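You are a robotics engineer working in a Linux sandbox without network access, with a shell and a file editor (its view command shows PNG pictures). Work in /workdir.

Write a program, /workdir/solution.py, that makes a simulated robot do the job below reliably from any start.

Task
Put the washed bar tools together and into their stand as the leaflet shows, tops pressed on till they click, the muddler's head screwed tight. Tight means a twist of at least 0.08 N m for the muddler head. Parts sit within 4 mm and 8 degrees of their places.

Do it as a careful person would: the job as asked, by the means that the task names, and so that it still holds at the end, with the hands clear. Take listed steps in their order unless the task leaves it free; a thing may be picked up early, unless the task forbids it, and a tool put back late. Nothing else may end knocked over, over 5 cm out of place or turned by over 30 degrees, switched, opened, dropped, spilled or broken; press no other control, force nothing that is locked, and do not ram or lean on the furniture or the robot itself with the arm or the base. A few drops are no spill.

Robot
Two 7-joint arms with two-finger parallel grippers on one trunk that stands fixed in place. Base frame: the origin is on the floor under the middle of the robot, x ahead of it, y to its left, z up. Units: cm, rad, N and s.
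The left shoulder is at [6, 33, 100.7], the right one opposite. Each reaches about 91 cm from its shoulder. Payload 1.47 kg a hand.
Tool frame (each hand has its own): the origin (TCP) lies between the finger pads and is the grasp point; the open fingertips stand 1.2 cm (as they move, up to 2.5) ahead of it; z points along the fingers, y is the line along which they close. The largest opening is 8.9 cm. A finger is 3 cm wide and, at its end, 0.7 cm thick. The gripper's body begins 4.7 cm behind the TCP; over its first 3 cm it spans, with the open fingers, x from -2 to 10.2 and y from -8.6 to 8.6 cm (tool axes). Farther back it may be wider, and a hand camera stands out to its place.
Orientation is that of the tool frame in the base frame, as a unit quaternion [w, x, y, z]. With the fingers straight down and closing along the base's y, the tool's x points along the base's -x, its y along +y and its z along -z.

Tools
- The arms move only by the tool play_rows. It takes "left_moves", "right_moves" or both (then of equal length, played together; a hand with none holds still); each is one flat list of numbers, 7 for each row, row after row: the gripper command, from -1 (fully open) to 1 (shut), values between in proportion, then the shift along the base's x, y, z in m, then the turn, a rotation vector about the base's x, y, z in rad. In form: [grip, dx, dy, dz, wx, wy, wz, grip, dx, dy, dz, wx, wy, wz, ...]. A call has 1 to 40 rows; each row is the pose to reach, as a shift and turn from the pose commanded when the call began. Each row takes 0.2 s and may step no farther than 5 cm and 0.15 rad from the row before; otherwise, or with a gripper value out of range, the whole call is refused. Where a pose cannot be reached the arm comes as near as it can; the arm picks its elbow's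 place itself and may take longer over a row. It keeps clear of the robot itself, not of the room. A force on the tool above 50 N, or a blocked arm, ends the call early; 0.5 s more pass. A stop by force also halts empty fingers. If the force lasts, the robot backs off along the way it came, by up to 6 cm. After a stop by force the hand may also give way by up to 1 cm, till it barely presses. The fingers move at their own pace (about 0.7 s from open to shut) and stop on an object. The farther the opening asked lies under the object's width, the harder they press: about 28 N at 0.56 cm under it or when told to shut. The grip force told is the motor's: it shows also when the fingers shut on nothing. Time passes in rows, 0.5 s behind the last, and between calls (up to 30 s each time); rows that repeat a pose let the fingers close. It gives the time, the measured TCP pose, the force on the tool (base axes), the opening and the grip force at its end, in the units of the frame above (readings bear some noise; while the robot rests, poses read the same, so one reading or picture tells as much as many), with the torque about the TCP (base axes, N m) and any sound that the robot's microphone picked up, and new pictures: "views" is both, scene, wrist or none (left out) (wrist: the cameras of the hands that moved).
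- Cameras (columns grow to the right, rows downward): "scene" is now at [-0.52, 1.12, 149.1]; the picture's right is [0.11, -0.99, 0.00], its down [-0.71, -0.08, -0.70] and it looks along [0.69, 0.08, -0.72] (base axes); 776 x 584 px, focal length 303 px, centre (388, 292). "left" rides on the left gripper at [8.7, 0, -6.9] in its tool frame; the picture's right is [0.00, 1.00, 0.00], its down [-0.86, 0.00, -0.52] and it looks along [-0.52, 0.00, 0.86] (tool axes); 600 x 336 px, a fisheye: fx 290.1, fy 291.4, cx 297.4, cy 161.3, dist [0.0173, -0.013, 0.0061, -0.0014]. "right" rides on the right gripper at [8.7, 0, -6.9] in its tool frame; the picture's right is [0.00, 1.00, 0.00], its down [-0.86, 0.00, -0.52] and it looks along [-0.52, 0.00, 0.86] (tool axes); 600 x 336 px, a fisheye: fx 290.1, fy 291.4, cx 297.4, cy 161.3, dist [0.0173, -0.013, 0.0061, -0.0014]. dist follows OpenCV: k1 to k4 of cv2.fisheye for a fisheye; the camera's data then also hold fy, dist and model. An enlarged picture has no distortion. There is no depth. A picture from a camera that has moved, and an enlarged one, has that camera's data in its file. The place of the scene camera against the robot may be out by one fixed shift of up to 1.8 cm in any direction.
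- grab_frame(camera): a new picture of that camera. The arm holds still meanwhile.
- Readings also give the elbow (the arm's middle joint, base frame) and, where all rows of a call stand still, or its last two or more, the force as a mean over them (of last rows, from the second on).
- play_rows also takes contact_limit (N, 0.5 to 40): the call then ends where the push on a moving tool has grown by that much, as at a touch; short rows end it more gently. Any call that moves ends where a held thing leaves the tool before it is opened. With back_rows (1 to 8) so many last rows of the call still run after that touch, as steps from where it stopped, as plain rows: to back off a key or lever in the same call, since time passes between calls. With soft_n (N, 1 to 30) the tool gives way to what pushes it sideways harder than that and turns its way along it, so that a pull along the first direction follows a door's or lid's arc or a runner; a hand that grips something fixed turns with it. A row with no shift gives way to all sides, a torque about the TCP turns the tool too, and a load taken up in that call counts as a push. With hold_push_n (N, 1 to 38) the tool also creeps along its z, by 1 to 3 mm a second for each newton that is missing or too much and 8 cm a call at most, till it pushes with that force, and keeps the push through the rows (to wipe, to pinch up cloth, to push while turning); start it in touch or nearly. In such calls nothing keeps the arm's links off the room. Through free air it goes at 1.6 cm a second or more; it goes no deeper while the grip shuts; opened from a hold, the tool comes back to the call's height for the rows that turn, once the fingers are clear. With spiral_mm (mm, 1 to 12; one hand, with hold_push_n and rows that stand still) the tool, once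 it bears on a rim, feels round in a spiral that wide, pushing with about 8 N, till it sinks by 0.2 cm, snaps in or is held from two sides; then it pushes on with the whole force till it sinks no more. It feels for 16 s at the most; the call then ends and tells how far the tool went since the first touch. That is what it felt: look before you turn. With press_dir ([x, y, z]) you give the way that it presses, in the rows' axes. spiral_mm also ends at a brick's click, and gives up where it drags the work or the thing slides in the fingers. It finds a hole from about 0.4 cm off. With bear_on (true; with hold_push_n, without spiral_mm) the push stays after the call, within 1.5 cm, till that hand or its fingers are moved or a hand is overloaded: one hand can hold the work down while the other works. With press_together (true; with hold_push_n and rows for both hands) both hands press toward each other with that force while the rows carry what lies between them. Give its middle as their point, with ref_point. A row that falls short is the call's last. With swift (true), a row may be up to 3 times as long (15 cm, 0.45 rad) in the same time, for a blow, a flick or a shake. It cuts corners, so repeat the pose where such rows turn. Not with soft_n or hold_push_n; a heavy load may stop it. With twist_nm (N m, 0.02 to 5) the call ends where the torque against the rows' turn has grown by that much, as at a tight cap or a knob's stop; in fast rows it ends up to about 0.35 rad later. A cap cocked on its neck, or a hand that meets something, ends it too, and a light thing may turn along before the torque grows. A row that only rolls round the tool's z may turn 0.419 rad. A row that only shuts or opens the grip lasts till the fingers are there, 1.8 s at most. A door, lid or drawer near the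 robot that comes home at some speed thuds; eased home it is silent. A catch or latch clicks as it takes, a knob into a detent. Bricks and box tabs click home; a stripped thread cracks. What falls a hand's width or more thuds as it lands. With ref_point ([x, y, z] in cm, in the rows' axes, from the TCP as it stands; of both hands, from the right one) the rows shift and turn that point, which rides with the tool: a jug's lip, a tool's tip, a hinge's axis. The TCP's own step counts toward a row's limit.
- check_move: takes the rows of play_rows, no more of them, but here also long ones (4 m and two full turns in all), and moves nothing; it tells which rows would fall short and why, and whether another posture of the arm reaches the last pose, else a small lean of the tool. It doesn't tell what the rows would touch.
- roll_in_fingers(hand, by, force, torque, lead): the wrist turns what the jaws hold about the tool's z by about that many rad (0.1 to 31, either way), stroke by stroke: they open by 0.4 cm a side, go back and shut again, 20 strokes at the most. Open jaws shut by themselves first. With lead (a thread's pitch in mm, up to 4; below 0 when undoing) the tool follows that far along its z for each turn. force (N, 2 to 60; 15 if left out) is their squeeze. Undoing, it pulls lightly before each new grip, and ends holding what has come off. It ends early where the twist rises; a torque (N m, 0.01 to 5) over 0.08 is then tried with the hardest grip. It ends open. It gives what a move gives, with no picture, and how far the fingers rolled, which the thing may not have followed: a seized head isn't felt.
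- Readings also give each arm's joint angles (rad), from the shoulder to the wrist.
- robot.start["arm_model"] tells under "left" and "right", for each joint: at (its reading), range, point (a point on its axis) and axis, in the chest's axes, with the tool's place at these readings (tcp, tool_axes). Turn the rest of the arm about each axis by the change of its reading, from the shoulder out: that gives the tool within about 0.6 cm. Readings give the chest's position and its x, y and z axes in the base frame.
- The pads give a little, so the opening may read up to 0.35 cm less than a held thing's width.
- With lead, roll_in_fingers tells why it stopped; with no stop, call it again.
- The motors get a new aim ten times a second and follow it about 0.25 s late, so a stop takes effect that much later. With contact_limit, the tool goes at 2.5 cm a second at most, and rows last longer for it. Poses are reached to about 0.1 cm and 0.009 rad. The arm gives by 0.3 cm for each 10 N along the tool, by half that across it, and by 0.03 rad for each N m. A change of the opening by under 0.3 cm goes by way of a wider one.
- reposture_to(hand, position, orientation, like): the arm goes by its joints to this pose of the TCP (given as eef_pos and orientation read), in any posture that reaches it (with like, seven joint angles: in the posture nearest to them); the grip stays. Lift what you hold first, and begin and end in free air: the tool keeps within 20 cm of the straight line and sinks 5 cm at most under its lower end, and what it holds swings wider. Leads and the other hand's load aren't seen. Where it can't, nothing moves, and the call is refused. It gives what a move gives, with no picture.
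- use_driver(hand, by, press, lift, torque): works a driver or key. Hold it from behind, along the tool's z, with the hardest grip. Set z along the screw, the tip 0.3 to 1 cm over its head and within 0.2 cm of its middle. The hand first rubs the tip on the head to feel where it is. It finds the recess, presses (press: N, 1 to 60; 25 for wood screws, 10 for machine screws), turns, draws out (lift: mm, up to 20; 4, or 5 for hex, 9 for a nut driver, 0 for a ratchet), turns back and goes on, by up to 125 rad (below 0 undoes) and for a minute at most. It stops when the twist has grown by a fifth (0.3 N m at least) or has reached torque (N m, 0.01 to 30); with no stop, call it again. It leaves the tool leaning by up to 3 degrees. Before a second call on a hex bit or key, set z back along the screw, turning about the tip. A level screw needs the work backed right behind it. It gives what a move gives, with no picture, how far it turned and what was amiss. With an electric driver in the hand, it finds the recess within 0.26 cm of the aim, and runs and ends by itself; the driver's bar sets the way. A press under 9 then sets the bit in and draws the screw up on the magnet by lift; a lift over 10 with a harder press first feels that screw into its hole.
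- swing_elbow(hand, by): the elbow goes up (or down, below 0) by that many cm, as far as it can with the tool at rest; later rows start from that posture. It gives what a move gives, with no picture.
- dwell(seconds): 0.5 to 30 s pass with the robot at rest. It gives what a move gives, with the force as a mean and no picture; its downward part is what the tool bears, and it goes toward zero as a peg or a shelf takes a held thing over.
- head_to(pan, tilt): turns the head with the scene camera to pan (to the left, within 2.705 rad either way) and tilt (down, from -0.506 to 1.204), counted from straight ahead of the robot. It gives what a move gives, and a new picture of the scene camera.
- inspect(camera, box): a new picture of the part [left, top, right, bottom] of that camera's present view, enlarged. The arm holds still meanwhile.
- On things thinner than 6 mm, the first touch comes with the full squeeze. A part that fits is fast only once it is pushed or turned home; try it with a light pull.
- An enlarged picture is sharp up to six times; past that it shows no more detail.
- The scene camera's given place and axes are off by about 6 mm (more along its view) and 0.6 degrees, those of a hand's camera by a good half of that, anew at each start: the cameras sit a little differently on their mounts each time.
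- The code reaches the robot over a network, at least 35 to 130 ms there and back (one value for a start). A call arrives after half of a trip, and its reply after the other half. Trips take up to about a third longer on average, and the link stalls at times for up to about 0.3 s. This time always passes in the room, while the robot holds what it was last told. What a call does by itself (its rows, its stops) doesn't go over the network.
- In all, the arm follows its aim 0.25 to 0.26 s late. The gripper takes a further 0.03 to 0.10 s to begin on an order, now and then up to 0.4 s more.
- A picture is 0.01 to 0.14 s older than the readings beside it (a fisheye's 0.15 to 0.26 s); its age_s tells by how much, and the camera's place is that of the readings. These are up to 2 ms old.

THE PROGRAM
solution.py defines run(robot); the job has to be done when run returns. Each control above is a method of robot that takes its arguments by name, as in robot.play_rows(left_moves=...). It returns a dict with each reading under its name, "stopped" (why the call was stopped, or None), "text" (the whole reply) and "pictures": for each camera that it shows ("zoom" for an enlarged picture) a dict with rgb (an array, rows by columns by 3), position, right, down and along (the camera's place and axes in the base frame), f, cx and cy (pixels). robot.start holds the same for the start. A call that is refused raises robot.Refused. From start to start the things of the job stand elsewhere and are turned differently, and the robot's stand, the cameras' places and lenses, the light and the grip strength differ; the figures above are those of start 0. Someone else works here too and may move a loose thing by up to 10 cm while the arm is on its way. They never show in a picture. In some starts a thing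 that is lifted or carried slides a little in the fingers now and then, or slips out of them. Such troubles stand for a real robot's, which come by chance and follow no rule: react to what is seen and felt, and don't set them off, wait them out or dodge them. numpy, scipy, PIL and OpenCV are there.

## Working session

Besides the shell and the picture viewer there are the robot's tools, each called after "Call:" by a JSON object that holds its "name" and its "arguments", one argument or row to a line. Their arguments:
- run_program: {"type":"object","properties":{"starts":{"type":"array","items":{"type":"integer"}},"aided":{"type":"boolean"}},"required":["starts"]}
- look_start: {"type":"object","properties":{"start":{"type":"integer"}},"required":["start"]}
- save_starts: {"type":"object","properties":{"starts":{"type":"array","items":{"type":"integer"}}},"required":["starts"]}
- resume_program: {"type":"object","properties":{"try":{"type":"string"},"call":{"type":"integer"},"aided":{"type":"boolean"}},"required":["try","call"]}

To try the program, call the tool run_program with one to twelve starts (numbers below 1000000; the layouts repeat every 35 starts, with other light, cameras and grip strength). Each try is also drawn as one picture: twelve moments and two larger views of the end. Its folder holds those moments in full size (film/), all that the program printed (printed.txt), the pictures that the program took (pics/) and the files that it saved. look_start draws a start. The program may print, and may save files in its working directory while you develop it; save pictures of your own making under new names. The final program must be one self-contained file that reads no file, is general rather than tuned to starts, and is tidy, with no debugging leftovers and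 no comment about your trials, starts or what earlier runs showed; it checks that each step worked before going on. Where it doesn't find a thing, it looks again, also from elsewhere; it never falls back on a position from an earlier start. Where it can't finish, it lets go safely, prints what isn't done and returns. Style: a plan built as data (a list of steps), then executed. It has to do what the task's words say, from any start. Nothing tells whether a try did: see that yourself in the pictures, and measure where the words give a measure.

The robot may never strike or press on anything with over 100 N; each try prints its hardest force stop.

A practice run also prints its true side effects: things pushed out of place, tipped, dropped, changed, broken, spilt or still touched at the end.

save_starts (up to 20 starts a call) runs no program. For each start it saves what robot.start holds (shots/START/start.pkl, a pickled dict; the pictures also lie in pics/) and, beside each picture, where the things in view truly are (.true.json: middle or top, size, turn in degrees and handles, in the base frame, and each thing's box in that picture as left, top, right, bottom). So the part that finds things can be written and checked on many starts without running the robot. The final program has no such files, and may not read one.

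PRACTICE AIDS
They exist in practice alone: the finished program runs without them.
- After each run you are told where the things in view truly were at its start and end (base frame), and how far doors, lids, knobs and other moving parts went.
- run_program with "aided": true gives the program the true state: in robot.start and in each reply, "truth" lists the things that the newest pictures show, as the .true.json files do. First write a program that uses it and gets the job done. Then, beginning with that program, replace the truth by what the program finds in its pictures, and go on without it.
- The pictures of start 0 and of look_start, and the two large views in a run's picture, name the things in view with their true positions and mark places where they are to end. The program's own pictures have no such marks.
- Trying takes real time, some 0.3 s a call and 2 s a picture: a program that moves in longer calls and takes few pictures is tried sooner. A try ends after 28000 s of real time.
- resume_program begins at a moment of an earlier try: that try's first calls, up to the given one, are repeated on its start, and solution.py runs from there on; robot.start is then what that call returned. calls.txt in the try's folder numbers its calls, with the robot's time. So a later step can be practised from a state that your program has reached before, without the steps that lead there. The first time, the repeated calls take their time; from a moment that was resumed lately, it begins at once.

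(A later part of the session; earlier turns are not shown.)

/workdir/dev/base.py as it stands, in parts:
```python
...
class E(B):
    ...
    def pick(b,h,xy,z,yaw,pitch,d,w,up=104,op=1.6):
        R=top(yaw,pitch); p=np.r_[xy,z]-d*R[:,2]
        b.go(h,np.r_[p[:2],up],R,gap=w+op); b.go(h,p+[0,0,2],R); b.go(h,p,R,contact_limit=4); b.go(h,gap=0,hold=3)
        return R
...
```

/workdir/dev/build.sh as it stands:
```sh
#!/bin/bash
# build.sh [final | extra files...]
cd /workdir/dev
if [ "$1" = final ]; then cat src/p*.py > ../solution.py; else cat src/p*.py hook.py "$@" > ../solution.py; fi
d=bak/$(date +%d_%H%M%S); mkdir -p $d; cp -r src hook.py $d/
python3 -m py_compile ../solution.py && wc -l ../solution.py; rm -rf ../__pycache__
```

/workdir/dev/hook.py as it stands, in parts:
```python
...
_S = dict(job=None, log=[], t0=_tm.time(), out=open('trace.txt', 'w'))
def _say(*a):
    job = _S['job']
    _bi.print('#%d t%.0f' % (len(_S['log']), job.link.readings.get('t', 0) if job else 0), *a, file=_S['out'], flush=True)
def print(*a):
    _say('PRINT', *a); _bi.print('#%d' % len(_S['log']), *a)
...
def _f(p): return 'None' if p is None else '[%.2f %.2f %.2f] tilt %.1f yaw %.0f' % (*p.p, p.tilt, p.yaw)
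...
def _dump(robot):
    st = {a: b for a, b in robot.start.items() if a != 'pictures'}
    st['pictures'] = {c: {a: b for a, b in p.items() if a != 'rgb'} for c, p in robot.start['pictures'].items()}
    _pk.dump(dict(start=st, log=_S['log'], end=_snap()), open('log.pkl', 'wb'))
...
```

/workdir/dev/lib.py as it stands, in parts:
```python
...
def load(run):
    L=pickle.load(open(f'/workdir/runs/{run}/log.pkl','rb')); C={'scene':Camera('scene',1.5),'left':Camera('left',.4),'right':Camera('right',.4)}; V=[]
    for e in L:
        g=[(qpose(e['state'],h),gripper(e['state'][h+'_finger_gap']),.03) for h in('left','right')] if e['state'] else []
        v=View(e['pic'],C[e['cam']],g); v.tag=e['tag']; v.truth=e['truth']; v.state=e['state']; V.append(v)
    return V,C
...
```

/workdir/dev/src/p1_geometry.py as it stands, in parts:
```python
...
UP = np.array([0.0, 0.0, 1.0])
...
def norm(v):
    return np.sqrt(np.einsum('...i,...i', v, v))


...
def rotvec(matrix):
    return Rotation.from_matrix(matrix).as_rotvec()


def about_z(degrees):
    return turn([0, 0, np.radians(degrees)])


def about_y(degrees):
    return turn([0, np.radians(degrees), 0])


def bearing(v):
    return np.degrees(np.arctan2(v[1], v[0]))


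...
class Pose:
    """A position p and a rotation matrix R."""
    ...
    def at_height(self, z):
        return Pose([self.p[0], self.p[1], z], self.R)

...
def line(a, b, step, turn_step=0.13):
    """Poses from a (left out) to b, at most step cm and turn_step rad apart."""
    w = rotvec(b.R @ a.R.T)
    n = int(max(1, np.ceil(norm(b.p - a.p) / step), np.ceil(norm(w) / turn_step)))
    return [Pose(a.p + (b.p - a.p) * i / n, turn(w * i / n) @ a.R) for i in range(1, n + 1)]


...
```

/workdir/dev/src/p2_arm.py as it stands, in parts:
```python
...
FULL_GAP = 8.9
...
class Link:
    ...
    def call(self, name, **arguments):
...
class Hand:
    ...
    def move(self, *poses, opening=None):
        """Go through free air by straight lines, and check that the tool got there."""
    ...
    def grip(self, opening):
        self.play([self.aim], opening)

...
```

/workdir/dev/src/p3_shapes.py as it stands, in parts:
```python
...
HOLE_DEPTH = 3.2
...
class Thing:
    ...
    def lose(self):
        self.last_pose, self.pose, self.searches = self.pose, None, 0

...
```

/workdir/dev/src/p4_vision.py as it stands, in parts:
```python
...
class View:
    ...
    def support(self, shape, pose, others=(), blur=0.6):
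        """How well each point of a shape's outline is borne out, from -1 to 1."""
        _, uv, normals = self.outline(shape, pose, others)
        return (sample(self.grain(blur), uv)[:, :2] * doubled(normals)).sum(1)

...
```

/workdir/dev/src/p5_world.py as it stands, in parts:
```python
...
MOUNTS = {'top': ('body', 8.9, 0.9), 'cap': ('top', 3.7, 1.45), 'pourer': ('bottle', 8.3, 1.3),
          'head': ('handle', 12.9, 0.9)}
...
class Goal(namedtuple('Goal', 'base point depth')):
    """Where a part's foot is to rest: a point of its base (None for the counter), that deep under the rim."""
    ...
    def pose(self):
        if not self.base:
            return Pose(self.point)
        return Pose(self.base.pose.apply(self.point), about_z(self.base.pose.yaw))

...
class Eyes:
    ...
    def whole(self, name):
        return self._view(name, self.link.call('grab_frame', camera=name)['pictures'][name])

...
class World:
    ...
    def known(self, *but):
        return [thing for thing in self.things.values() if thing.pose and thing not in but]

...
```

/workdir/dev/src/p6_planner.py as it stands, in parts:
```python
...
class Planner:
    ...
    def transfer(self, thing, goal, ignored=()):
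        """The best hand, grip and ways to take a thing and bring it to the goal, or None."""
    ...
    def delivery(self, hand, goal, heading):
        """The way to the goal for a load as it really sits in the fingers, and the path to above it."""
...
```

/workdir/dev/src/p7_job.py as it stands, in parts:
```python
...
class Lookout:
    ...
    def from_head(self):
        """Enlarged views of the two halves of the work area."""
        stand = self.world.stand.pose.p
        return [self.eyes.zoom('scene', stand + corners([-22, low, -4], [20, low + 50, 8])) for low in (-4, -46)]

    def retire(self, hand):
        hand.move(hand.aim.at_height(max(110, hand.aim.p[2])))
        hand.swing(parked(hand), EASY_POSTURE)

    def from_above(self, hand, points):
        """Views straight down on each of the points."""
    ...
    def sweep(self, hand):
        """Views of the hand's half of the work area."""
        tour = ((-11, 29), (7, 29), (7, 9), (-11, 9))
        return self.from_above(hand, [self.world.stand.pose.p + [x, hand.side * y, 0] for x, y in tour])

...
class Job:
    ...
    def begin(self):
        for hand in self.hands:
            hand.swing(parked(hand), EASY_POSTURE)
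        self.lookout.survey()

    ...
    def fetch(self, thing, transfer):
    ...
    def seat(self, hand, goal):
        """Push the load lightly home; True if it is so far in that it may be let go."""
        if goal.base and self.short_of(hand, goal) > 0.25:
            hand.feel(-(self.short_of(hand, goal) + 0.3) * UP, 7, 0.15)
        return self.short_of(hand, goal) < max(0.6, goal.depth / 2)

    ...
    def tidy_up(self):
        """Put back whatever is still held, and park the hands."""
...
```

```bash
cd /workdir/dev; export OMP_NUM_THREADS=1; cat > drop.py <<'EOF'


import os, random
def _variant():
    for i in range(999):
        try: os.makedirs(f'/tmp/var/{i}'); return i
        except FileExistsError: pass
_TN={'brass shaker body':'body','bitters bottle':'bottle','wooden muddler handle':'handle','large thimble measure':'large thimble','small thimble measure':'small thimble','brass stirrer':'stirrer','cocktail pick':'pick','julep strainer':'julep','lemon reamer':'reamer','brass strainer top':'top','brass shaker cap':'cap','muddler head':'head'}
def _let_fall(hand, path, rnd):
    rows = []
    for a, b in zip([hand.aim, *path], path): rows += rows[-1:] + line(a, b, 2.5)
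    rows = rows[:38]; k = rnd.randrange(len(rows)); rows = rows[:k + 4] + [rows[:k + 4][-1]]
    op = min(hand.gap + 1.5, FULL_GAP)
    flat = [np.r_[1 if i < k else 1 - 2 * op / FULL_GAP, (p.p - hand.aim.p) / 100, rotvec(p.R @ hand.aim.R.T)] for i, p in enumerate(rows)]
    hand.link.call('play_rows', **{f'{hand.name}_moves': np.ravel(flat).tolist()})
    thing = hand.load; hand.aim = hand.pose; hand.opening = op; thing.pose = hand.pose @ hand.hold; hand.load = None; thing.lose()
    _say('DROP', thing.name, k, 'at', _f(rows[k] @ hand.hold), 'last', _f(thing.last_pose))
def _from_truth(job, views, n0):
    T = {}
    for e in _S['log'][n0:]:
        for t in e['reply'].get('truth') or []: T[(t['name'], tuple(np.round(t['centre'])))] = t
    for thing in job.world.things.values():
        mine = [t for t in T.values() if _TN.get(t['name']) == thing.kind]
        if not mine or (thing.pose and any(norm(thing.middle - t['centre']) < 0.8 for t in mine)): continue
        mine = [t for t in mine if not any(o.kind == thing.kind and norm(o.middle - t['centre']) < 0.8 for o in job.world.known(thing))]
        if not mine: continue
        t = mine[0]; c = thing.shape.centre
        poses = [Pose(t['centre'], about_z(h) @ about_y(t['tilt']) @ about_z(s)) @ Pose(-c) for h in range(0, 360, 5) for s in ((0, 45, 90, 135) if thing.shape.blade else (0,))]
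        thing.pose = max(poses, key=lambda p: sum(v.support(thing.shape, p, (), 2).sum() for v in views))
        _say('TRUTH', thing.name, t['centre'], t['tilt'], 'heading %.0f' % bearing(thing.pose.axis)); _bi.print(thing.name, t['centre'][2], t['tilt'], end='; ')
def run(robot):
    v = _variant(); rnd = random.Random(v)
    kinds = ['body', 'top', 'cap', 'stirrer 2', 'julep', 'reamer', 'handle', 'bottle', 'pourer', 'head', 'large thimble', 'small thimble', 'pick 1', 'pick 4', 'stirrer 1', 'pick 2']
    names = [kinds[(v * 3 + i * 3 + v // 5) % 16] for i in range(6)]
    job = Job(robot); world = job.world
    try:
        job.begin()
        for name in names:
            thing = world[name]
            try:
                if not thing.pose or thing.pose.tilt > 10: continue
                base, z = name, 0
                while base in MOUNTS: base, z = MOUNTS[base][0], z + MOUNTS[base][1]
                goal = Goal(world.stand, world.stand.shape.seat(base, HOLE_DEPTH) + z * UP, MOUNTS[name][2] if z else HOLE_DEPTH)
                tr = job.planner.transfer(thing, goal)
                if not tr: continue
                hand = tr.pick.hand; job.fetch(thing, tr)
                _let_fall(hand, job.planner.delivery(hand, goal, bearing(tr.place.tool.axis))[1], rnd)
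                n0 = len(_S['log']); views = [job.eyes.whole(hand.name)]
                hand.move(hand.aim.at_height(max(110, hand.aim.p[2]))); hand.grip(FULL_GAP); job.tidy_up(); n0 = len(_S['log'])
                views = job.lookout.from_head()
                views += job.lookout.from_above(hand, [thing.last_pose.p + d for d in ([-3, 4, 0], [3, -4, 0])])
                job.lookout.retire(hand)
                _from_truth(job, views, n0); _dump(robot)
            except Trouble as e:
                print(name, e); job.tidy_up()
        _say('SWEEP')
        for hand in job.hands: job.lookout.sweep(hand); job.lookout.retire(hand)
    except Exception:
        _say(_tb.format_exc()); _bi.print(_tb.format_exc()[-400:])
    finally: _dump(robot)
EOF
rm -rf /tmp/var; ./build.sh drop.py
```

```text
2118 ../solution.py
```

Call:
{"name": "run_program", "arguments": {
  "starts": [3,6,7,8,10,11,12,14,16,17],
  "aided": true
}}

```text
start 3: the program ran to its end; ended at 372 s after 254 calls; force stops 0; side effects: none; picture: runs/014_start3/film.png
truly, at the start (base frame, cm): brass shaker body middle [61.2, 23.9, 84.9], turned 145.0 degrees; bitters bottle middle [65.2, 13.3, 84.8], turned -75.0 degrees; wooden muddler handle middle [54.8, 13.0, 86.9], turned -105.0 degrees; large thimble measure middle [44.9, 11.8, 83.3], turned 70.0 degrees; small thimble measure middle [49.8, -5.0, 82.7], turned 102.0 degrees; brass stirrer middle [62.2, -24.0, 89.9], turned -90.0 degrees; brass stirrer middle [62.2, -31.0, 89.9], turned -90.0 degrees; cocktail pick middle [56.7, -24.1, 85.1], turned -90.0 degrees; cocktail pick middle [51.3, -24.1, 85.1], turned -90.0 degrees; cocktail pick middle [56.7, -31.1, 85.1], turned -90.0 degrees; cocktail pick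 middle [51.3, -31.1, 85.1], turned -90.0 degrees; julep strainer middle [68.2, -27.5, 87.6], turned -90.0 degrees; lemon reamer middle [62.8, -40.2, 86.3], turned -178.0 degrees; brass strainer top middle [49.7, 25.2, 82.5], turned 167.0 degrees; brass shaker cap middle [49.4, -16.6, 81.0], turned 82.0 degrees; muddler head middle [47.9, 0.8, 81.3], turned -107.0 degrees
truly, at the end (base frame, cm): brass shaker body middle [61.2, 23.9, 84.9], turned 145.0 degrees; bitters bottle middle [65.2, 13.3, 84.8], turned -75.0 degrees; wooden muddler handle middle [54.8, 13.0, 86.9], turned -105.0 degrees; large thimble measure middle [44.9, 11.8, 83.3], turned 70.0 degrees; small thimble measure middle [49.8, -5.0, 82.7], turned 102.0 degrees; brass stirrer middle [62.2, -24.0, 89.9], turned -90.0 degrees; brass stirrer middle [62.2, -31.0, 89.9], turned -90.0 degrees; cocktail pick middle [56.7, -24.1, 85.1], turned -90.0 degrees; cocktail pick middle [54.1, -1.5, 84.2], turned 33.0 degrees; cocktail pick middle [56.7, -31.1, 85.1], turned -90.0 degrees; cocktail pick middle [54.4, -10.9, 84.4], turned -9.0 degrees; julep strainer middle [68.2, -27.5, 87.6], turned -90.0 degrees; lemon reamer middle [64.0, -53.0, 81.5], turned -8.0 degrees; brass strainer top middle [49.7, 25.2, 82.5], turned 167.0 degrees; brass shaker cap middle [49.6, -11.5, 81.0], turned 87.0 degrees; muddler head middle [51.1, -1.5, 81.3], turned -89.0 degrees
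head 81.3 90; pick 1 84.2 135; pick 2 84.4 87; cap 81.0 0; reamer 81.5 84;

start 6: the program ran to its end; ended at 356 s after 237 calls; force stops 0; side effects: none; picture: runs/014_start6/film.png
truly, at the start (base frame, cm): brass shaker body middle [80.0, 31.2, 84.9], turned -29.0 degrees; bitters bottle middle [60.7, 32.2, 84.8], turned -27.0 degrees; wooden muddler handle middle [49.7, 12.7, 86.9], turned -115.0 degrees; large thimble measure middle [54.9, 2.7, 83.3], turned -179.0 degrees; small thimble measure middle [57.3, -33.7, 82.7], turned 96.0 degrees; brass stirrer middle [64.7, -19.1, 89.9], turned -88.0 degrees; brass stirrer middle [65.0, -26.1, 89.9], turned -88.0 degrees; cocktail pick middle [59.3, -19.3, 85.1], turned -88.0 degrees; cocktail pick middle [53.9, -19.5, 85.1], turned -88.0 degrees; cocktail pick middle [59.5, -26.3, 85.1], turned -88.0 degrees; cocktail pick middle [54.1, -26.5, 85.1], turned -88.0 degrees; julep strainer middle [70.8, -22.4, 87.6], turned -88.0 degrees; lemon reamer middle [49.4, -7.7, 86.3], turned -170.0 degrees; brass strainer top middle [52.1, 33.0, 82.5], turned -121.0 degrees; brass shaker cap middle [49.1, 7.1, 81.0], turned -88.0 degrees; muddler head middle [47.9, -0.6, 81.3], turned -122.0 degrees
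truly, at the end (base frame, cm): brass shaker body middle [80.0, 31.2, 84.9], turned -29.0 degrees; bitters bottle middle [60.7, 32.2, 84.8], turned -27.0 degrees; wooden muddler handle middle [50.0, 12.6, 86.9], turned -115.0 degrees; large thimble measure middle [53.6, 5.4, 83.3], turned -179.0 degrees; small thimble measure middle [57.3, -33.7, 82.7], turned 96.0 degrees; brass stirrer middle [64.7, -19.1, 89.9], turned -88.0 degrees; brass stirrer middle [69.5, -24.2, 91.3], turned -93.0 degrees; cocktail pick middle [59.3, -19.3, 85.1], turned -88.0 degrees; cocktail pick middle [53.9, -19.5, 85.1], turned -88.0 degrees; cocktail pick middle [59.5, -26.3, 85.1], turned -88.0 degrees; cocktail pick middle [54.1, -26.4, 85.1], turned -104.0 degrees; julep strainer middle [71.1, -22.1, 87.6], turned -84.0 degrees; lemon reamer middle [49.4, -7.7, 86.3], turned -170.0 degrees; brass strainer top middle [52.1, 33.0, 82.5], turned -121.0 degrees; brass shaker cap middle [69.4, 8.6, 81.8], turned -103.0 degrees; muddler head middle [50.1, -3.9, 81.3], turned 165.0 degrees
stirrer 2 91.3 33; handle 86.9 0; head 81.3 90; large thimble 83.3 0; #147 pick 1 no longer in place: head
head 81.3 90; pick 2 85.1 0; cap 81.8 0;

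start 7: the program ran to its end; ended at 374 s after 236 calls; force stops 0; side effects: none; picture: runs/014_start7/film.png
truly, at the start (base frame, cm): brass shaker body middle [74.2, 26.6, 84.9], turned 96.0 degrees; bitters bottle middle [76.0, 7.6, 84.8], turned -66.0 degrees; wooden muddler handle middle [59.8, 10.7, 86.9], turned -92.0 degrees; large thimble measure middle [65.1, 15.2, 83.3], turned 168.0 degrees; small thimble measure middle [55.5, -10.9, 82.7], turned 57.0 degrees; brass stirrer middle [69.9, -30.5, 89.9], turned -91.0 degrees; brass stirrer middle [69.8, -37.5, 89.9], turned -91.0 degrees; cocktail pick middle [64.4, -30.5, 85.1], turned -91.0 degrees; cocktail pick middle [59.0, -30.4, 85.1], turned -91.0 degrees; cocktail pick middle [64.4, -37.5, 85.1], turned -91.0 degrees; cocktail pick middle [59.0, -37.4, 85.1], turned -91.0 degrees; julep strainer middle [75.9, -34.0, 87.6], turned -91.0 degrees; lemon reamer middle [56.2, -46.0, 86.3], turned -93.0 degrees; brass strainer top middle [52.5, 20.8, 82.5], turned 8.0 degrees; brass shaker cap middle [55.1, 4.5, 81.0], turned -66.0 degrees; muddler head middle [54.5, -24.8, 81.3], turned 20.0 degrees
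truly, at the end (base frame, cm): brass shaker body middle [74.2, 26.6, 84.9], turned 96.0 degrees; bitters bottle middle [76.0, 7.6, 84.8], turned -66.0 degrees; wooden muddler handle middle [60.0, 10.5, 86.9], turned -84.0 degrees; large thimble measure middle [65.1, 15.2, 83.3], turned 168.0 degrees; small thimble measure middle [55.5, -10.9, 82.7], turned 57.0 degrees; brass stirrer middle [69.9, -30.5, 89.9], turned -91.0 degrees; brass stirrer middle [85.5, -23.3, 86.0], turned 77.0 degrees; cocktail pick middle [64.4, -30.5, 85.1], turned -91.0 degrees; cocktail pick middle [64.8, -10.4, 85.3], turned -79.0 degrees; cocktail pick middle [64.4, -37.5, 85.1], turned -91.0 degrees; cocktail pick middle [61.1, -17.2, 80.4], turned -171.0 degrees; julep strainer middle [75.9, -34.0, 87.6], turned -91.0 degrees; lemon reamer middle [56.2, -46.0, 86.3], turned -93.0 degrees; brass strainer top middle [52.5, 20.8, 82.5], turned 8.0 degrees; brass shaker cap middle [56.2, 12.5, 81.0], turned -64.0 degrees; muddler head middle [71.9, -15.9, 85.3], turned 105.0 degrees
stirrer 2 86.0 79; handle 86.9 0; head 85.3 0; pick 1 85.3 6; pick 2 80.4 87; #206 cap the cap is not where it was

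start 8: the program ran to its end; ended at 348 s after 243 calls; force stops 0; side effects: none; picture: runs/014_start8/film.png
truly, at the start (base frame, cm): brass shaker body middle [65.1, 25.1, 84.9], turned 87.0 degrees; bitters bottle middle [63.3, 17.2, 84.8], turned -158.0 degrees; wooden muddler handle middle [46.4, 7.4, 86.9], turned -125.0 degrees; large thimble measure middle [53.3, 21.2, 83.3], turned -135.0 degrees; small thimble measure middle [53.9, -35.4, 82.7], turned -137.0 degrees; brass stirrer middle [60.6, -21.0, 89.9], turned -95.0 degrees; brass stirrer middle [60.1, -27.9, 89.9], turned -95.0 degrees; cocktail pick middle [55.2, -20.6, 85.1], turned -95.0 degrees; cocktail pick middle [49.8, -20.2, 85.1], turned -95.0 degrees; cocktail pick middle [54.6, -27.6, 85.1], turned -95.0 degrees; cocktail pick middle [49.2, -27.1, 85.1], turned -95.0 degrees; julep strainer middle [66.3, -24.9, 87.6], turned -95.0 degrees; lemon reamer middle [44.9, -11.4, 86.3], turned -26.0 degrees; brass strainer top middle [54.1, 30.4, 82.5], turned -106.0 degrees; brass shaker cap middle [45.7, 30.9, 81.0], turned -48.0 degrees; muddler head middle [62.5, 35.5, 81.3], turned -67.0 degrees
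truly, at the end (base frame, cm): brass shaker body middle [65.1, 25.1, 84.9], turned 87.0 degrees; bitters bottle middle [63.3, 17.2, 84.8], turned -158.0 degrees; wooden muddler handle middle [46.3, 7.7, 86.9], turned -130.0 degrees; large thimble measure middle [53.3, 21.2, 83.3], turned -135.0 degrees; small thimble measure middle [53.9, -35.4, 82.7], turned -137.0 degrees; brass stirrer middle [60.6, -21.0, 89.9], turned -95.0 degrees; brass stirrer middle [60.1, -27.9, 89.9], turned -95.0 degrees; cocktail pick middle [55.2, -20.6, 85.1], turned -95.0 degrees; cocktail pick middle [49.8, -20.0, 85.1], turned -83.0 degrees; cocktail pick middle [54.6, -27.6, 85.1], turned -95.0 degrees; cocktail pick middle [50.6, -40.0, 80.4], turned 158.0 degrees; julep strainer middle [66.3, -24.9, 87.6], turned -95.0 degrees; lemon reamer middle [61.1, -10.4, 87.1], turned -36.0 degrees; brass strainer top middle [54.1, 30.4, 82.5], turned -106.0 degrees; brass shaker cap middle [53.3, 16.3, 81.0], turned -60.0 degrees; muddler head middle [62.5, 35.5, 81.3], turned -67.0 degrees
handle 86.9 0; #92 head no longer in place: red syrup
pick 1 85.1 2; pick 2 80.4 87; cap 81.0 0; reamer 87.1 0;

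start 10: the program ran to its end; ended at 336 s after 227 calls; force stops 0; side effects: none; picture: runs/014_start10/film.png
truly, at the start (base frame, cm): brass shaker body middle [73.7, 31.8, 84.9], turned -89.0 degrees; bitters bottle middle [72.2, 24.7, 84.8], turned -87.0 degrees; wooden muddler handle middle [62.9, 21.9, 86.9], turned -71.0 degrees; large thimble measure middle [63.8, -29.8, 83.3], turned -3.0 degrees; small thimble measure middle [55.6, -5.8, 82.7], turned -137.0 degrees; brass stirrer middle [72.2, -14.0, 89.9], turned -90.0 degrees; brass stirrer middle [72.2, -21.0, 89.9], turned -90.0 degrees; cocktail pick middle [66.7, -14.1, 85.1], turned -90.0 degrees; cocktail pick middle [61.3, -14.1, 85.1], turned -90.0 degrees; cocktail pick middle [66.7, -21.1, 85.1], turned -90.0 degrees; cocktail pick middle [61.3, -21.1, 85.1], turned -90.0 degrees; julep strainer middle [78.2, -17.5, 87.6], turned -90.0 degrees; lemon reamer middle [56.5, -27.8, 86.3], turned -118.0 degrees; brass strainer top middle [56.1, 24.4, 82.5], turned 89.0 degrees; brass shaker cap middle [59.5, 0.6, 81.0], turned -106.0 degrees; muddler head middle [55.0, 10.2, 81.3], turned -61.0 degrees
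truly, at the end (base frame, cm): brass shaker body middle [73.7, 31.8, 84.9], turned -89.0 degrees; bitters bottle middle [72.2, 24.7, 84.8], turned -87.0 degrees; wooden muddler handle middle [62.9, 21.9, 86.9], turned -71.0 degrees; large thimble measure middle [63.8, -29.8, 83.3], turned -3.0 degrees; small thimble measure middle [55.6, -5.8, 82.7], turned -137.0 degrees; brass stirrer middle [72.2, -14.0, 89.9], turned -90.0 degrees; brass stirrer middle [72.2, -21.0, 89.9], turned -90.0 degrees; cocktail pick middle [66.7, -14.1, 85.1], turned -90.0 degrees; cocktail pick middle [57.8, 13.4, 80.4], turned -32.0 degrees; cocktail pick middle [66.7, -21.1, 85.1], turned -90.0 degrees; cocktail pick middle [62.2, -9.6, 82.6], turned -62.0 degrees; julep strainer middle [78.2, -17.5, 87.6], turned -90.0 degrees; lemon reamer middle [56.8, -16.7, 90.1], turned -117.0 degrees; brass strainer top middle [56.1, 24.4, 82.5], turned 89.0 degrees; brass shaker cap middle [60.3, 6.6, 81.0], turned -110.0 degrees; muddler head middle [60.0, 9.7, 81.3], turned -49.0 degrees
head 81.3 0; pick 1 80.4 87; pick 2 82.6 119; cap 81.0 0; head 81.3 0; reamer 90.1 0;

start 11: the program ran to its end; ended at 365 s after 254 calls; force stops 0; side effects: none; picture: runs/014_start11/film.png
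truly, at the start (base frame, cm): brass shaker body middle [72.1, 41.3, 84.9], turned 13.0 degrees; bitters bottle middle [53.1, 24.1, 84.8], turned 48.0 degrees; wooden muddler handle middle [69.9, 31.6, 86.9], turned -93.0 degrees; large thimble measure middle [53.1, 14.1, 83.3], turned -120.0 degrees; small thimble measure middle [48.1, -0.3, 82.7], turned -114.0 degrees; brass stirrer middle [67.2, -9.0, 89.9], turned -90.0 degrees; brass stirrer middle [67.2, -16.0, 89.9], turned -90.0 degrees; cocktail pick middle [61.7, -9.1, 85.1], turned -90.0 degrees; cocktail pick middle [56.3, -9.1, 85.1], turned -90.0 degrees; cocktail pick middle [61.7, -16.1, 85.1], turned -90.0 degrees; cocktail pick middle [56.3, -16.1, 85.1], turned -90.0 degrees; julep strainer middle [73.2, -12.5, 87.6], turned -90.0 degrees; lemon reamer middle [57.4, -24.1, 86.3], turned -146.0 degrees; brass strainer top middle [58.8, 39.1, 82.5], turned -109.0 degrees; brass shaker cap middle [51.6, 30.9, 81.0], turned -165.0 degrees; muddler head middle [52.5, 6.2, 81.3], turned -177.0 degrees
truly, at the end (base frame, cm): brass shaker body middle [72.1, 41.3, 84.9], turned 13.0 degrees; bitters bottle middle [53.1, 24.1, 84.8], turned 48.0 degrees; wooden muddler handle middle [66.4, 8.7, 87.0], turned -123.0 degrees; large thimble measure middle [53.1, 14.1, 83.3], turned -120.0 degrees; small thimble measure middle [48.1, -0.3, 82.7], turned -114.0 degrees; brass stirrer middle [67.2, -9.0, 89.9], turned -90.0 degrees; brass stirrer middle [67.2, -16.0, 89.9], turned -90.0 degrees; cocktail pick middle [61.7, -9.1, 85.1], turned -90.0 degrees; cocktail pick middle [59.6, 4.0, 84.4], turned 150.0 degrees; cocktail pick middle [61.7, -16.1, 85.1], turned -90.0 degrees; cocktail pick middle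 [59.3, 8.0, 84.4], turned -7.0 degrees; julep strainer middle [73.2, -12.5, 87.6], turned -90.0 degrees; lemon reamer middle [61.7, -29.1, 81.5], turned 82.0 degrees; brass strainer top middle [58.8, 39.1, 82.5], turned -109.0 degrees; brass shaker cap middle [50.9, 29.2, 81.0], turned -164.0 degrees; muddler head middle [55.3, 7.4, 81.3], turned -2.0 degrees
handle 87.0 40; head 81.3 180; pick 1 84.4 87; pick 2 84.4 87; cap 81.0 0; reamer 81.5 84;

start 12: the program ran to its end; ended at 310 s after 192 calls; force stops 0; side effects: none; picture: runs/014_start12/film.png
truly, at the start (base frame, cm): brass shaker body middle [73.6, 29.0, 84.9], turned -29.0 degrees; bitters bottle middle [74.6, 38.9, 84.8], turned 79.0 degrees; wooden muddler handle middle [65.2, 20.9, 86.9], turned -81.0 degrees; large thimble measure middle [59.2, 9.7, 83.3], turned 4.0 degrees; small thimble measure middle [59.7, -4.5, 82.7], turned 58.0 degrees; brass stirrer middle [70.7, -17.1, 89.9], turned -94.0 degrees; brass stirrer middle [70.3, -24.1, 89.9], turned -94.0 degrees; cocktail pick middle [65.3, -16.8, 85.1], turned -94.0 degrees; cocktail pick middle [59.9, -16.5, 85.1], turned -94.0 degrees; cocktail pick middle [64.8, -23.8, 85.1], turned -94.0 degrees; cocktail pick middle [59.4, -23.4, 85.1], turned -94.0 degrees; julep strainer middle [76.5, -20.9, 87.6], turned -94.0 degrees; lemon reamer middle [55.2, 1.5, 86.3], turned -158.0 degrees; brass strainer top middle [63.5, 28.8, 82.5], turned -79.0 degrees; brass shaker cap middle [55.8, 22.3, 81.0], turned -85.0 degrees; muddler head middle [73.1, 21.5, 81.3], turned 172.0 degrees
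truly, at the end (base frame, cm): brass shaker body middle [73.6, 29.0, 84.9], turned -29.0 degrees; bitters bottle middle [74.6, 38.9, 84.8], turned 79.0 degrees; wooden muddler handle middle [65.2, 20.9, 86.9], turned -81.0 degrees; large thimble measure middle [59.2, 9.7, 83.3], turned 4.0 degrees; small thimble measure middle [59.7, -4.5, 82.7], turned 58.0 degrees; brass stirrer middle [70.7, -17.1, 89.9], turned -94.0 degrees; brass stirrer middle [70.3, -24.1, 89.9], turned -94.0 degrees; cocktail pick middle [65.3, -16.8, 85.1], turned -94.0 degrees; cocktail pick middle [63.0, -10.8, 80.4], turned -96.0 degrees; cocktail pick middle [64.8, -23.8, 85.1], turned -94.0 degrees; cocktail pick middle [55.3, -10.9, 80.4], turned 74.0 degrees; julep strainer middle [76.5, -20.9, 87.6], turned -94.0 degrees; lemon reamer middle [67.6, -9.6, 81.5], turned 83.0 degrees; brass strainer top middle [63.5, 28.8, 82.5], turned -79.0 degrees; brass shaker cap middle [54.1, 21.9, 81.6], turned -75.0 degrees; muddler head middle [73.1, 21.5, 81.3], turned 172.0 degrees
pick 1 80.4 87; pick 2 80.4 87; cap 81.6 90; reamer 81.5 84; pick 1 80.4 87; pick 2 80.4 87; #190 pourer the right hand stopped: it fell short
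#191 the right hand stopped: it fell short
tidy_up
    self.park(hand)
    ~~~~~~~~~^^^^^^
  File "solution.py", line 1702, in park
    hand.move(*path or [at_cruise(hand.aim, hand.gap) + 10 * UP])
    ~~~~~~~~~^^^^^^^^^^^^^^^^^^^^^^^^^^^^^^^^^^^^^^^^^^^^^^^^^^^^
  File "solution.py", line 357, in move
    raise Trouble(f'the {self.name} hand stopped: {stopped or "it fell short"}')
<run_path>.Trouble: the right hand stopped: it fell short

start 14: the program ran to its end; ended at 378 s after 255 calls; force stops 0; side effects: none; picture: runs/014_start14/film.png
truly, at the start (base frame, cm): brass shaker body middle [73.1, 39.3, 84.9], turned -69.0 degrees; bitters bottle middle [65.9, 24.3, 84.8], turned 81.0 degrees; wooden muddler handle middle [52.0, 22.9, 86.9], turned -52.0 degrees; large thimble measure middle [48.5, -1.8, 83.3], turned 172.0 degrees; small thimble measure middle [42.4, -0.8, 82.7], turned -5.0 degrees; brass stirrer middle [62.2, -14.0, 89.9], turned -90.0 degrees; brass stirrer middle [62.2, -21.0, 89.9], turned -90.0 degrees; cocktail pick middle [56.7, -14.1, 85.1], turned -90.0 degrees; cocktail pick middle [51.3, -14.1, 85.1], turned -90.0 degrees; cocktail pick middle [56.7, -21.1, 85.1], turned -90.0 degrees; cocktail pick middle [51.3, -21.1, 85.1], turned -90.0 degrees; julep strainer middle [68.2, -17.5, 87.6], turned -90.0 degrees; lemon reamer middle [52.2, -27.7, 86.3], turned 80.0 degrees; brass strainer top middle [56.4, 37.6, 82.5], turned 177.0 degrees; brass shaker cap middle [47.0, 5.2, 81.0], turned 0.0 degrees; muddler head middle [45.0, 24.0, 81.3], turned -156.0 degrees
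truly, at the end (base frame, cm): brass shaker body middle [64.5, 13.9, 85.7], turned -98.0 degrees; bitters bottle middle [65.9, 24.3, 84.8], turned 81.0 degrees; wooden muddler handle middle [63.6, -0.1, 85.1], turned 11.0 degrees; large thimble measure middle [48.5, -1.8, 83.3], turned 172.0 degrees; small thimble measure middle [42.4, -0.8, 82.7], turned -5.0 degrees; brass stirrer middle [62.2, -14.0, 89.9], turned -90.0 degrees; brass stirrer middle [73.9, -20.6, 82.8], turned 71.0 degrees; cocktail pick middle [56.7, -14.1, 85.1], turned -90.0 degrees; cocktail pick middle [55.2, 5.0, 85.3], turned -56.0 degrees; cocktail pick middle [56.7, -21.1, 85.1], turned -90.0 degrees; cocktail pick middle [55.2, 1.1, 85.3], turned -13.0 degrees; julep strainer middle [68.2, -17.6, 87.6], turned -84.0 degrees; lemon reamer middle [52.2, -27.7, 86.3], turned 80.0 degrees; brass strainer top middle [56.4, 37.6, 82.5], turned 177.0 degrees; brass shaker cap middle [47.0, 5.2, 81.0], turned 0.0 degrees; muddler head middle [57.2, 6.5, 85.3], turned -179.0 degrees
body 85.7 0; stirrer 2 82.8 107; handle 85.1 90; head 85.3 0; pick 1 85.3 5; pick 2 85.3 5;

start 16: the program ran to its end; ended at 356 s after 231 calls; force stops 0; side effects: bt small on the floor; picture: runs/014_start16/film.png
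truly, at the start (base frame, cm): brass shaker body middle [67.9, 31.0, 84.9], turned 33.0 degrees; bitters bottle middle [63.6, 21.0, 84.8], turned -170.0 degrees; wooden muddler handle middle [56.4, 21.4, 86.9], turned -122.0 degrees; large thimble measure middle [48.3, 1.5, 83.3], turned 179.0 degrees; small thimble measure middle [47.3, -14.2, 82.7], turned -84.0 degrees; brass stirrer middle [59.9, -22.1, 89.9], turned -83.0 degrees; brass stirrer middle [60.7, -29.1, 89.9], turned -83.0 degrees; cocktail pick middle [54.4, -22.9, 85.1], turned -83.0 degrees; cocktail pick middle [49.1, -23.6, 85.1], turned -83.0 degrees; cocktail pick middle [55.3, -29.8, 85.1], turned -83.0 degrees; cocktail pick middle [50.0, -30.5, 85.1], turned -83.0 degrees; julep strainer middle [66.2, -24.8, 87.6], turned -83.0 degrees; lemon reamer middle [47.9, -7.1, 86.3], turned 40.0 degrees; brass strainer top middle [57.7, 28.7, 82.5], turned 7.0 degrees; brass shaker cap middle [45.1, 7.0, 81.0], turned -16.0 degrees; muddler head middle [49.0, 20.1, 81.3], turned -86.0 degrees
truly, at the end (base frame, cm): brass shaker body middle [67.9, 31.0, 84.9], turned 33.0 degrees; bitters bottle middle [63.6, 21.0, 84.8], turned -170.0 degrees; wooden muddler handle middle [56.4, 21.4, 86.9], turned -122.0 degrees; large thimble measure middle [48.3, 1.5, 83.3], turned 179.0 degrees; small thimble measure middle [-13.5, -83.0, 1.3], turned -45.0 degrees; brass stirrer middle [59.9, -22.1, 89.9], turned -83.0 degrees; brass stirrer middle [60.7, -29.1, 89.9], turned -83.0 degrees; cocktail pick middle [54.4, -22.9, 85.1], turned -83.0 degrees; cocktail pick middle [43.9, -9.5, 80.4], turned 162.0 degrees; cocktail pick middle [55.3, -29.8, 85.1], turned -83.0 degrees; cocktail pick middle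 [54.0, -8.7, 84.4], turned -7.0 degrees; julep strainer middle [66.2, -24.8, 87.6], turned -83.0 degrees; lemon reamer middle [45.3, -8.7, 81.6], turned -140.0 degrees; brass strainer top middle [57.7, 28.7, 82.5], turned 7.0 degrees; brass shaker cap middle [45.1, 7.0, 81.0], turned -16.0 degrees; muddler head middle [49.0, 20.1, 81.3], turned -86.0 degrees
pick 1 80.4 87; pick 4 85.1 2; pick 2 84.4 87; #113 cap no longer in place: red syrup
reamer 81.5 86; small thimble 82.7 0; pick 1 80.4 87; reamer 81.5 84; reamer 81.6 86; small thimble 1.3 90;

start 17: the program ran to its end; ended at 357 s after 237 calls; force stops 0; side effects: none; picture: runs/014_start17/film.png
truly, at the start (base frame, cm): brass shaker body middle [70.5, 21.7, 84.9], turned -98.0 degrees; bitters bottle middle [58.5, 11.4, 84.8], turned -102.0 degrees; wooden muddler handle middle [52.5, 12.2, 86.9], turned -111.0 degrees; large thimble measure middle [48.8, 6.8, 83.3], turned -20.0 degrees; small thimble measure middle [42.7, -14.1, 82.7], turned -174.0 degrees; brass stirrer middle [57.2, -29.0, 89.9], turned -90.0 degrees; brass stirrer middle [57.2, -36.0, 89.9], turned -90.0 degrees; cocktail pick middle [51.7, -29.1, 85.1], turned -90.0 degrees; cocktail pick middle [46.3, -29.1, 85.1], turned -90.0 degrees; cocktail pick middle [51.7, -36.1, 85.1], turned -90.0 degrees; cocktail pick middle [46.3, -36.1, 85.1], turned -90.0 degrees; julep strainer middle [63.2, -32.5, 87.6], turned -90.0 degrees; lemon reamer middle [58.7, -43.0, 86.3], turned 9.0 degrees; brass strainer top middle [44.9, 16.0, 82.5], turned -50.0 degrees; brass shaker cap middle [42.9, 6.6, 81.0], turned -96.0 degrees; muddler head middle [43.3, -20.4, 81.3], turned -102.0 degrees
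truly, at the end (base frame, cm): brass shaker body middle [66.3, 17.0, 84.9], turned -98.0 degrees; bitters bottle middle [58.5, 11.4, 84.8], turned -102.0 degrees; wooden muddler handle middle [58.2, -17.7, 85.1], turned -160.0 degrees; large thimble measure middle [48.8, 6.8, 83.3], turned -20.0 degrees; small thimble measure middle [42.8, -14.1, 82.7], turned -174.0 degrees; brass stirrer middle [57.2, -29.0, 89.9], turned -90.0 degrees; brass stirrer middle [70.4, -23.2, 86.0], turned -109.0 degrees; cocktail pick middle [51.7, -29.1, 85.1], turned -90.0 degrees; cocktail pick middle [46.3, -29.1, 85.1], turned -102.0 degrees; cocktail pick middle [51.7, -36.1, 85.1], turned -90.0 degrees; cocktail pick middle [46.0, -22.7, 80.4], turned 162.0 degrees; julep strainer middle [63.2, -32.5, 87.6], turned -90.0 degrees; lemon reamer middle [58.7, -43.0, 86.3], turned 9.0 degrees; brass strainer top middle [44.9, 16.0, 82.5], turned -50.0 degrees; brass shaker cap middle [42.9, 6.6, 81.0], turned -96.0 degrees; muddler head middle [51.0, -16.2, 85.3], turned -40.0 degrees
#59 body the body is not where it was
body 84.9 0; stirrer 2 86.0 79; handle 85.1 90; head 85.3 0; pick 1 85.1 3; pick 2 80.4 87;
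```

```bash
cd /workdir; tail -22 runs/014_start12/trace.txt | cut -c1-260 | head -14; grep -h "DROP\|TRUTH" runs/014_start*/trace.txt | cut -c1-150 | awk '/DROP/{printf "\n%s %s %s ", $1,$4,$5; for(i=6;i<=10;i++) printf "%s ",$i} /TRUTH/{for(i=4;i<=NF;i++) printf "%s ",$i}' | head -70; python3 - <<'EOF'
import pickle,numpy as np
L=pickle.load(open('/workdir/runs/014_start12/log.pkl','rb'))['log']
for i in range(186,len(L)):
    e=L[i]; r=e['reply']; a=e['args']
    print(i+1,e['name'],{k:(np.round(v[-7:],3).tolist() if 'moves' in k else v) for k,v in a.items()},r.get('right_eef_pos'),r.get('right_joint angles'),[l for l in r['text'].splitlines() if not l.startswith(('left_','right_','chest','head','t:'))][:3])
EOF
```

```text
    hand.move(hand.aim.at_height(max(110, hand.aim.p[2]))); hand.grip(FULL_GAP); job.tidy_up(); n0 = len(_S['log'])
    ~~~~~~~~~^^^^^^^^^^^^^^^^^^^^^^^^^^^^^^^^^^^^^^^^^^^^^
  File "solution.py", line 357, in move
    raise Trouble(f'the {self.name} hand stopped: {stopped or "it fell short"}')
<run_path>.Trouble: the right hand stopped: it fell short

During handling of the above exception, another exception occurred:

Traceback (most recent call last):
  File "solution.py", line 2113, in run
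    print(name, e); job.tidy_up()
                    ~~~~~~~~~~~^^
  File "solution.py", line 1898, in tidy_up
    self.park(hand)

#67 head 3 at [58.25 8.20 84.55] tilt head [59.9, 8.8, 81.3] 0 heading 0 
#96 pick 1 5 at [63.18 -4.59 85.48] pick 1 [57.8, 13.4, 80.4] 87 heading -120 
#125 pick 2 6 at [63.12 -9.91 85.51] pick 2 [62.2, -9.6, 82.6] 119 heading 110 
#154 cap 4 at [59.90 4.69 86.07] tilt cap [60.3, 6.6, 81.0] 0 heading 0 head [60.0, 9.7, 81.3] 0 heading 0 
#184 reamer 6 at [56.86 -18.81 86.63] tilt reamer [56.8, -16.7, 90.1] 0 heading 0 
#65 handle 10 at [67.28 12.53 85.58] tilt handle [66.4, 8.7, 87.0] 40 heading -100 
#94 head 4 at [52.41 5.89 87.07] tilt head [55.3, 7.4, 81.3] 180 heading 135 
#123 pick 1 6 at [58.68 2.76 85.52] pick 1 [59.6, 4.0, 84.4] 87 heading 75 
#152 pick 2 10 at [59.66 3.95 86.48] pick 2 [59.3, 8.0, 84.4] 87 heading 85 
#181 cap 1 at [51.65 30.83 86.30] tilt cap [50.9, 29.2, 81.0] 0 heading 0 
#211 reamer 2 at [57.42 -24.16 85.63] tilt reamer [61.7, -29.1, 81.5] 84 heading -10 
#65 pick 1 3 at [60.95 -11.68 85.48] pick 1 [62.6, -12.7, 80.4] 87 heading 10 
#95 pick 2 4 at [61.02 -16.68 85.46] pick 2 [59.1, -12.4, 80.4] 87 heading 10 
#125 cap 3 at [56.64 20.89 88.20] tilt cap [54.1, 21.9, 81.6] 90 heading -165 
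#159 reamer 11 at [71.17 -5.39 85.60] tilt reamer [67.6, -9.6, 81.5] 84 heading 180 pick 1 [63.0, -10.8, 80.4] 87 heading -10 pick 2 [55.3, -10.9, 80.4] 87 heading 0 
#188 pourer 12 at [69.80 4.91 91.44] tilt 
#65 body 19 at [64.64 13.93 85.60] tilt body [64.5, 13.9, 85.7] 0 heading 0 
#95 stirrer 2 4 at [62.85 -18.77 91.31] stirrer 2 [73.9, -20.6, 82.8] 107 heading -15 
#124 handle 11 at [60.25 2.59 85.60] tilt handle [63.6, -0.1, 85.1] 90 heading -80 
#153 head 11 at [57.42 5.79 92.83] tilt head [57.2, 6.5, 85.3] 0 heading 0 
#183 pick 1 11 at [54.98 4.78 85.60] pick 1 [55.2, 5.0, 85.3] 5 heading 50 
#212 pick 2 13 at [54.96 1.18 85.60] pick 2 [55.2, 1.1, 85.3] 5 heading -25 
#65 pick 1 7 at [52.62 -9.52 85.52] pick 1 [45.8, -11.4, 80.4] 87 heading 25 pick 4 [55.3, -29.8, 85.1] 2 heading -120 
#94 pick 2 9 at [53.59 -11.06 85.56] pick 2 [53.5, -8.6, 84.4] 87 heading 90 
#130 reamer 5 at [54.54 -8.78 86.62] tilt reamer [45.0, -9.3, 81.5] 86 heading -50 small thimble [43.9, -14.9, 82.7] 0 heading 0 pick 1 [43.9, -9.6, 80.4] 87 heading 55 
#159 pourer 8 at [53.24 -10.18 88.96] tilt reamer [43.8, -9.7, 81.5] 84 heading -60 
#188 small thimble 2 at [43.71 -15.09 85.57] reamer [45.3, -8.7, 81.6] 86 heading -55 small thimble [-13.5, -83.0, 1.3] 90 heading 0 
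#75 stirrer 2 13 at [62.17 -20.46 87.55] body [66.3, 17.0, 84.9] 0 heading 0 stirrer 2 [70.4, -23.2, 86.0] 79 heading -20 
#104 handle 12 at [55.84 -12.21 85.59] tilt handle [58.2, -17.7, 85.1] 90 heading -70 
#133 head 13 at [52.32 -15.45 94.11] tilt head [51.0, -16.2, 85.3] 0 heading 0 
#165 pick 1 1 at [46.43 -29.09 85.38] pick 1 [46.3, -29.1, 85.1] 3 heading -170 
#194 pick 2 8 at [42.66 -23.06 87.42] pick 2 [46.0, -22.7, 80.4] 87 heading -100 
#65 head 3 at [50.81 -1.60 86.44] tilt head [51.1, -1.5, 81.3] 90 heading 180 
#94 pick 1 9 at [55.02 -5.18 85.60] pick 1 [54.1, -1.6, 84.2] 135 heading 45 
#123 pick 2 8 at [54.20 -13.71 85.55] pick 2 [54.4, -10.9, 84.4] 87 heading 85 
#152 cap 4 at [49.83 -10.41 87.48] tilt cap [49.6, -11.5, 81.0] 0 heading 0 
#182 reamer 11 at [48.07 -27.80 85.64] tilt reamer [64.0, -53.0, 81.5] 84 heading -110 
#211 pourer 14 at [61.30 -3.20 92.00] tilt 
#66 stirrer 2 2 at [65.02 -26.15 89.49] stirrer 2 [69.5, -24.2, 91.3] 33 heading 20 
#99 handle 2 at [49.57 12.64 88.55] tilt handle [50.0, 12.6, 86.9] 0 heading 0 
#128 head 4 at [52.02 -1.50 88.01] tilt head [50.1, -3.9, 81.3] 90 heading 170 large thimble [53.6, 5.4, 83.3] 0 heading 0 
#164 pick 2 1 at [54.14 -26.34 85.36] head [50.1, -3.9, 81.3] 90 heading 65 pick 2 [54.1, -26.4, 85.1] 0 heading 0 
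#194 cap 15 at [69.61 8.97 96.45] tilt cap [69.4, 8.6, 81.8] 0 heading 0 
#66 stirrer 2 12 at [77.25 -20.42 88.05] stirrer 2 [85.5, -23.3, 86.0] 79 heading -20 
#95 handle 2 at [59.80 10.68 85.61] tilt handle [60.0, 10.5, 86.9] 0 heading 0 
#125 head 15 at [71.23 -14.64 96.20] tilt head [71.9, -15.9, 85.3] 0 heading 0 
#154 pick 1 12 at [65.02 -10.26 85.60] pick 1 [64.8, -10.4, 85.3] 6 heading -115 
#183 pick 2 4 at [60.71 -31.02 85.47] pick 2 [61.1, -17.2, 80.4] 87 heading -80 
#68 handle 0 at [46.25 7.26 83.63] tilt handle [46.3, 7.7, 86.9] 0 heading 0 
#110 pick 1 1 at [49.83 -20.07 85.38] pick 1 [49.8, -20.0, 85.1] 2 heading 145 
#139 pick 2 2 at [49.28 -27.13 90.35] pick 2 [50.6, -40.0, 80.4] 87 heading -110 
#169 cap 11 at [53.63 16.23 91.49] tilt cap [53.3, 16.3, 81.0] 0 heading 0 
#200 reamer 13 at [61.25 -10.42 85.60] tilt reamer [61.1, -10.4, 87.1] 0 heading 0 187 play_rows {'right_moves': [1.0, 0.0, 0.0, 0.029, 0.0, 0.0, 0.0], 'contact_limit': 10} [54.92, -15.94, 89.94] [-0.005, 0.058, 0.34, 2.314, -0.042, 0.426, 0.031] ["right joints allow a turn about the tool's z of: [2.967, -3.142]"]
188 play_rows {'right_moves': [0.2, 0.164, 0.228, 0.067, 0.002, 0.0, 0.21]} [71.49, 6.94, 96.34] [0.387, 0.918, 0.356, 0.836, -0.326, 1.08, 0.126] ["right joints allow a turn about the tool's z of: [3.142, -3.316]"]
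189 grab_frame {'camera': 'right'} None None ['taken']
190 play_rows {'right_moves': [0.2, 0.0, 0.0, 0.137, 0.0, 0.0, 0.0]} [71.48, 6.86, 102.3] [0.489, 1.051, 0.276, 0.403, -0.253, 1.349, 0.049] ['right hand out of reach, approached as far as the arm can: row 2 (row 2: the arm is stretched; short by 1.2 cm and 0.0 rad)', "right joints allow a turn about the tool's z of: [3.142, -3.142]"]
191 play_rows {'right_moves': [0.2, 0.0, 0.0, 0.1, 0.0, 0.0, 0.0]} [71.33, 6.82, 102.58] [0.492, 1.026, 0.232, 0.435, -0.211, 1.339, 0.045] ['right hand out of reach, approached as far as the arm can: row 1 (row 1: the arm is stretched; short by 2.9 cm and 0.0 rad)', "right joints allow a turn about the tool's z of: [3.142, -3.142]"]
192 play_rows {'right_moves': [0.2, 0.0, 0.0, 0.1, 0.0, 0.0, 0.0]} [71.08, 6.77, 103.62] [0.508, 1.052, 0.22, 0.356, -0.208, 1.384, 0.038] ['right hand out of reach, approached as far as the arm can: row 1 (row 1: the arm is stretched; short by 2.2 cm and 0.0 rad)', "right joints allow a turn about the tool's z of: [3.142, -3.142]"]
```

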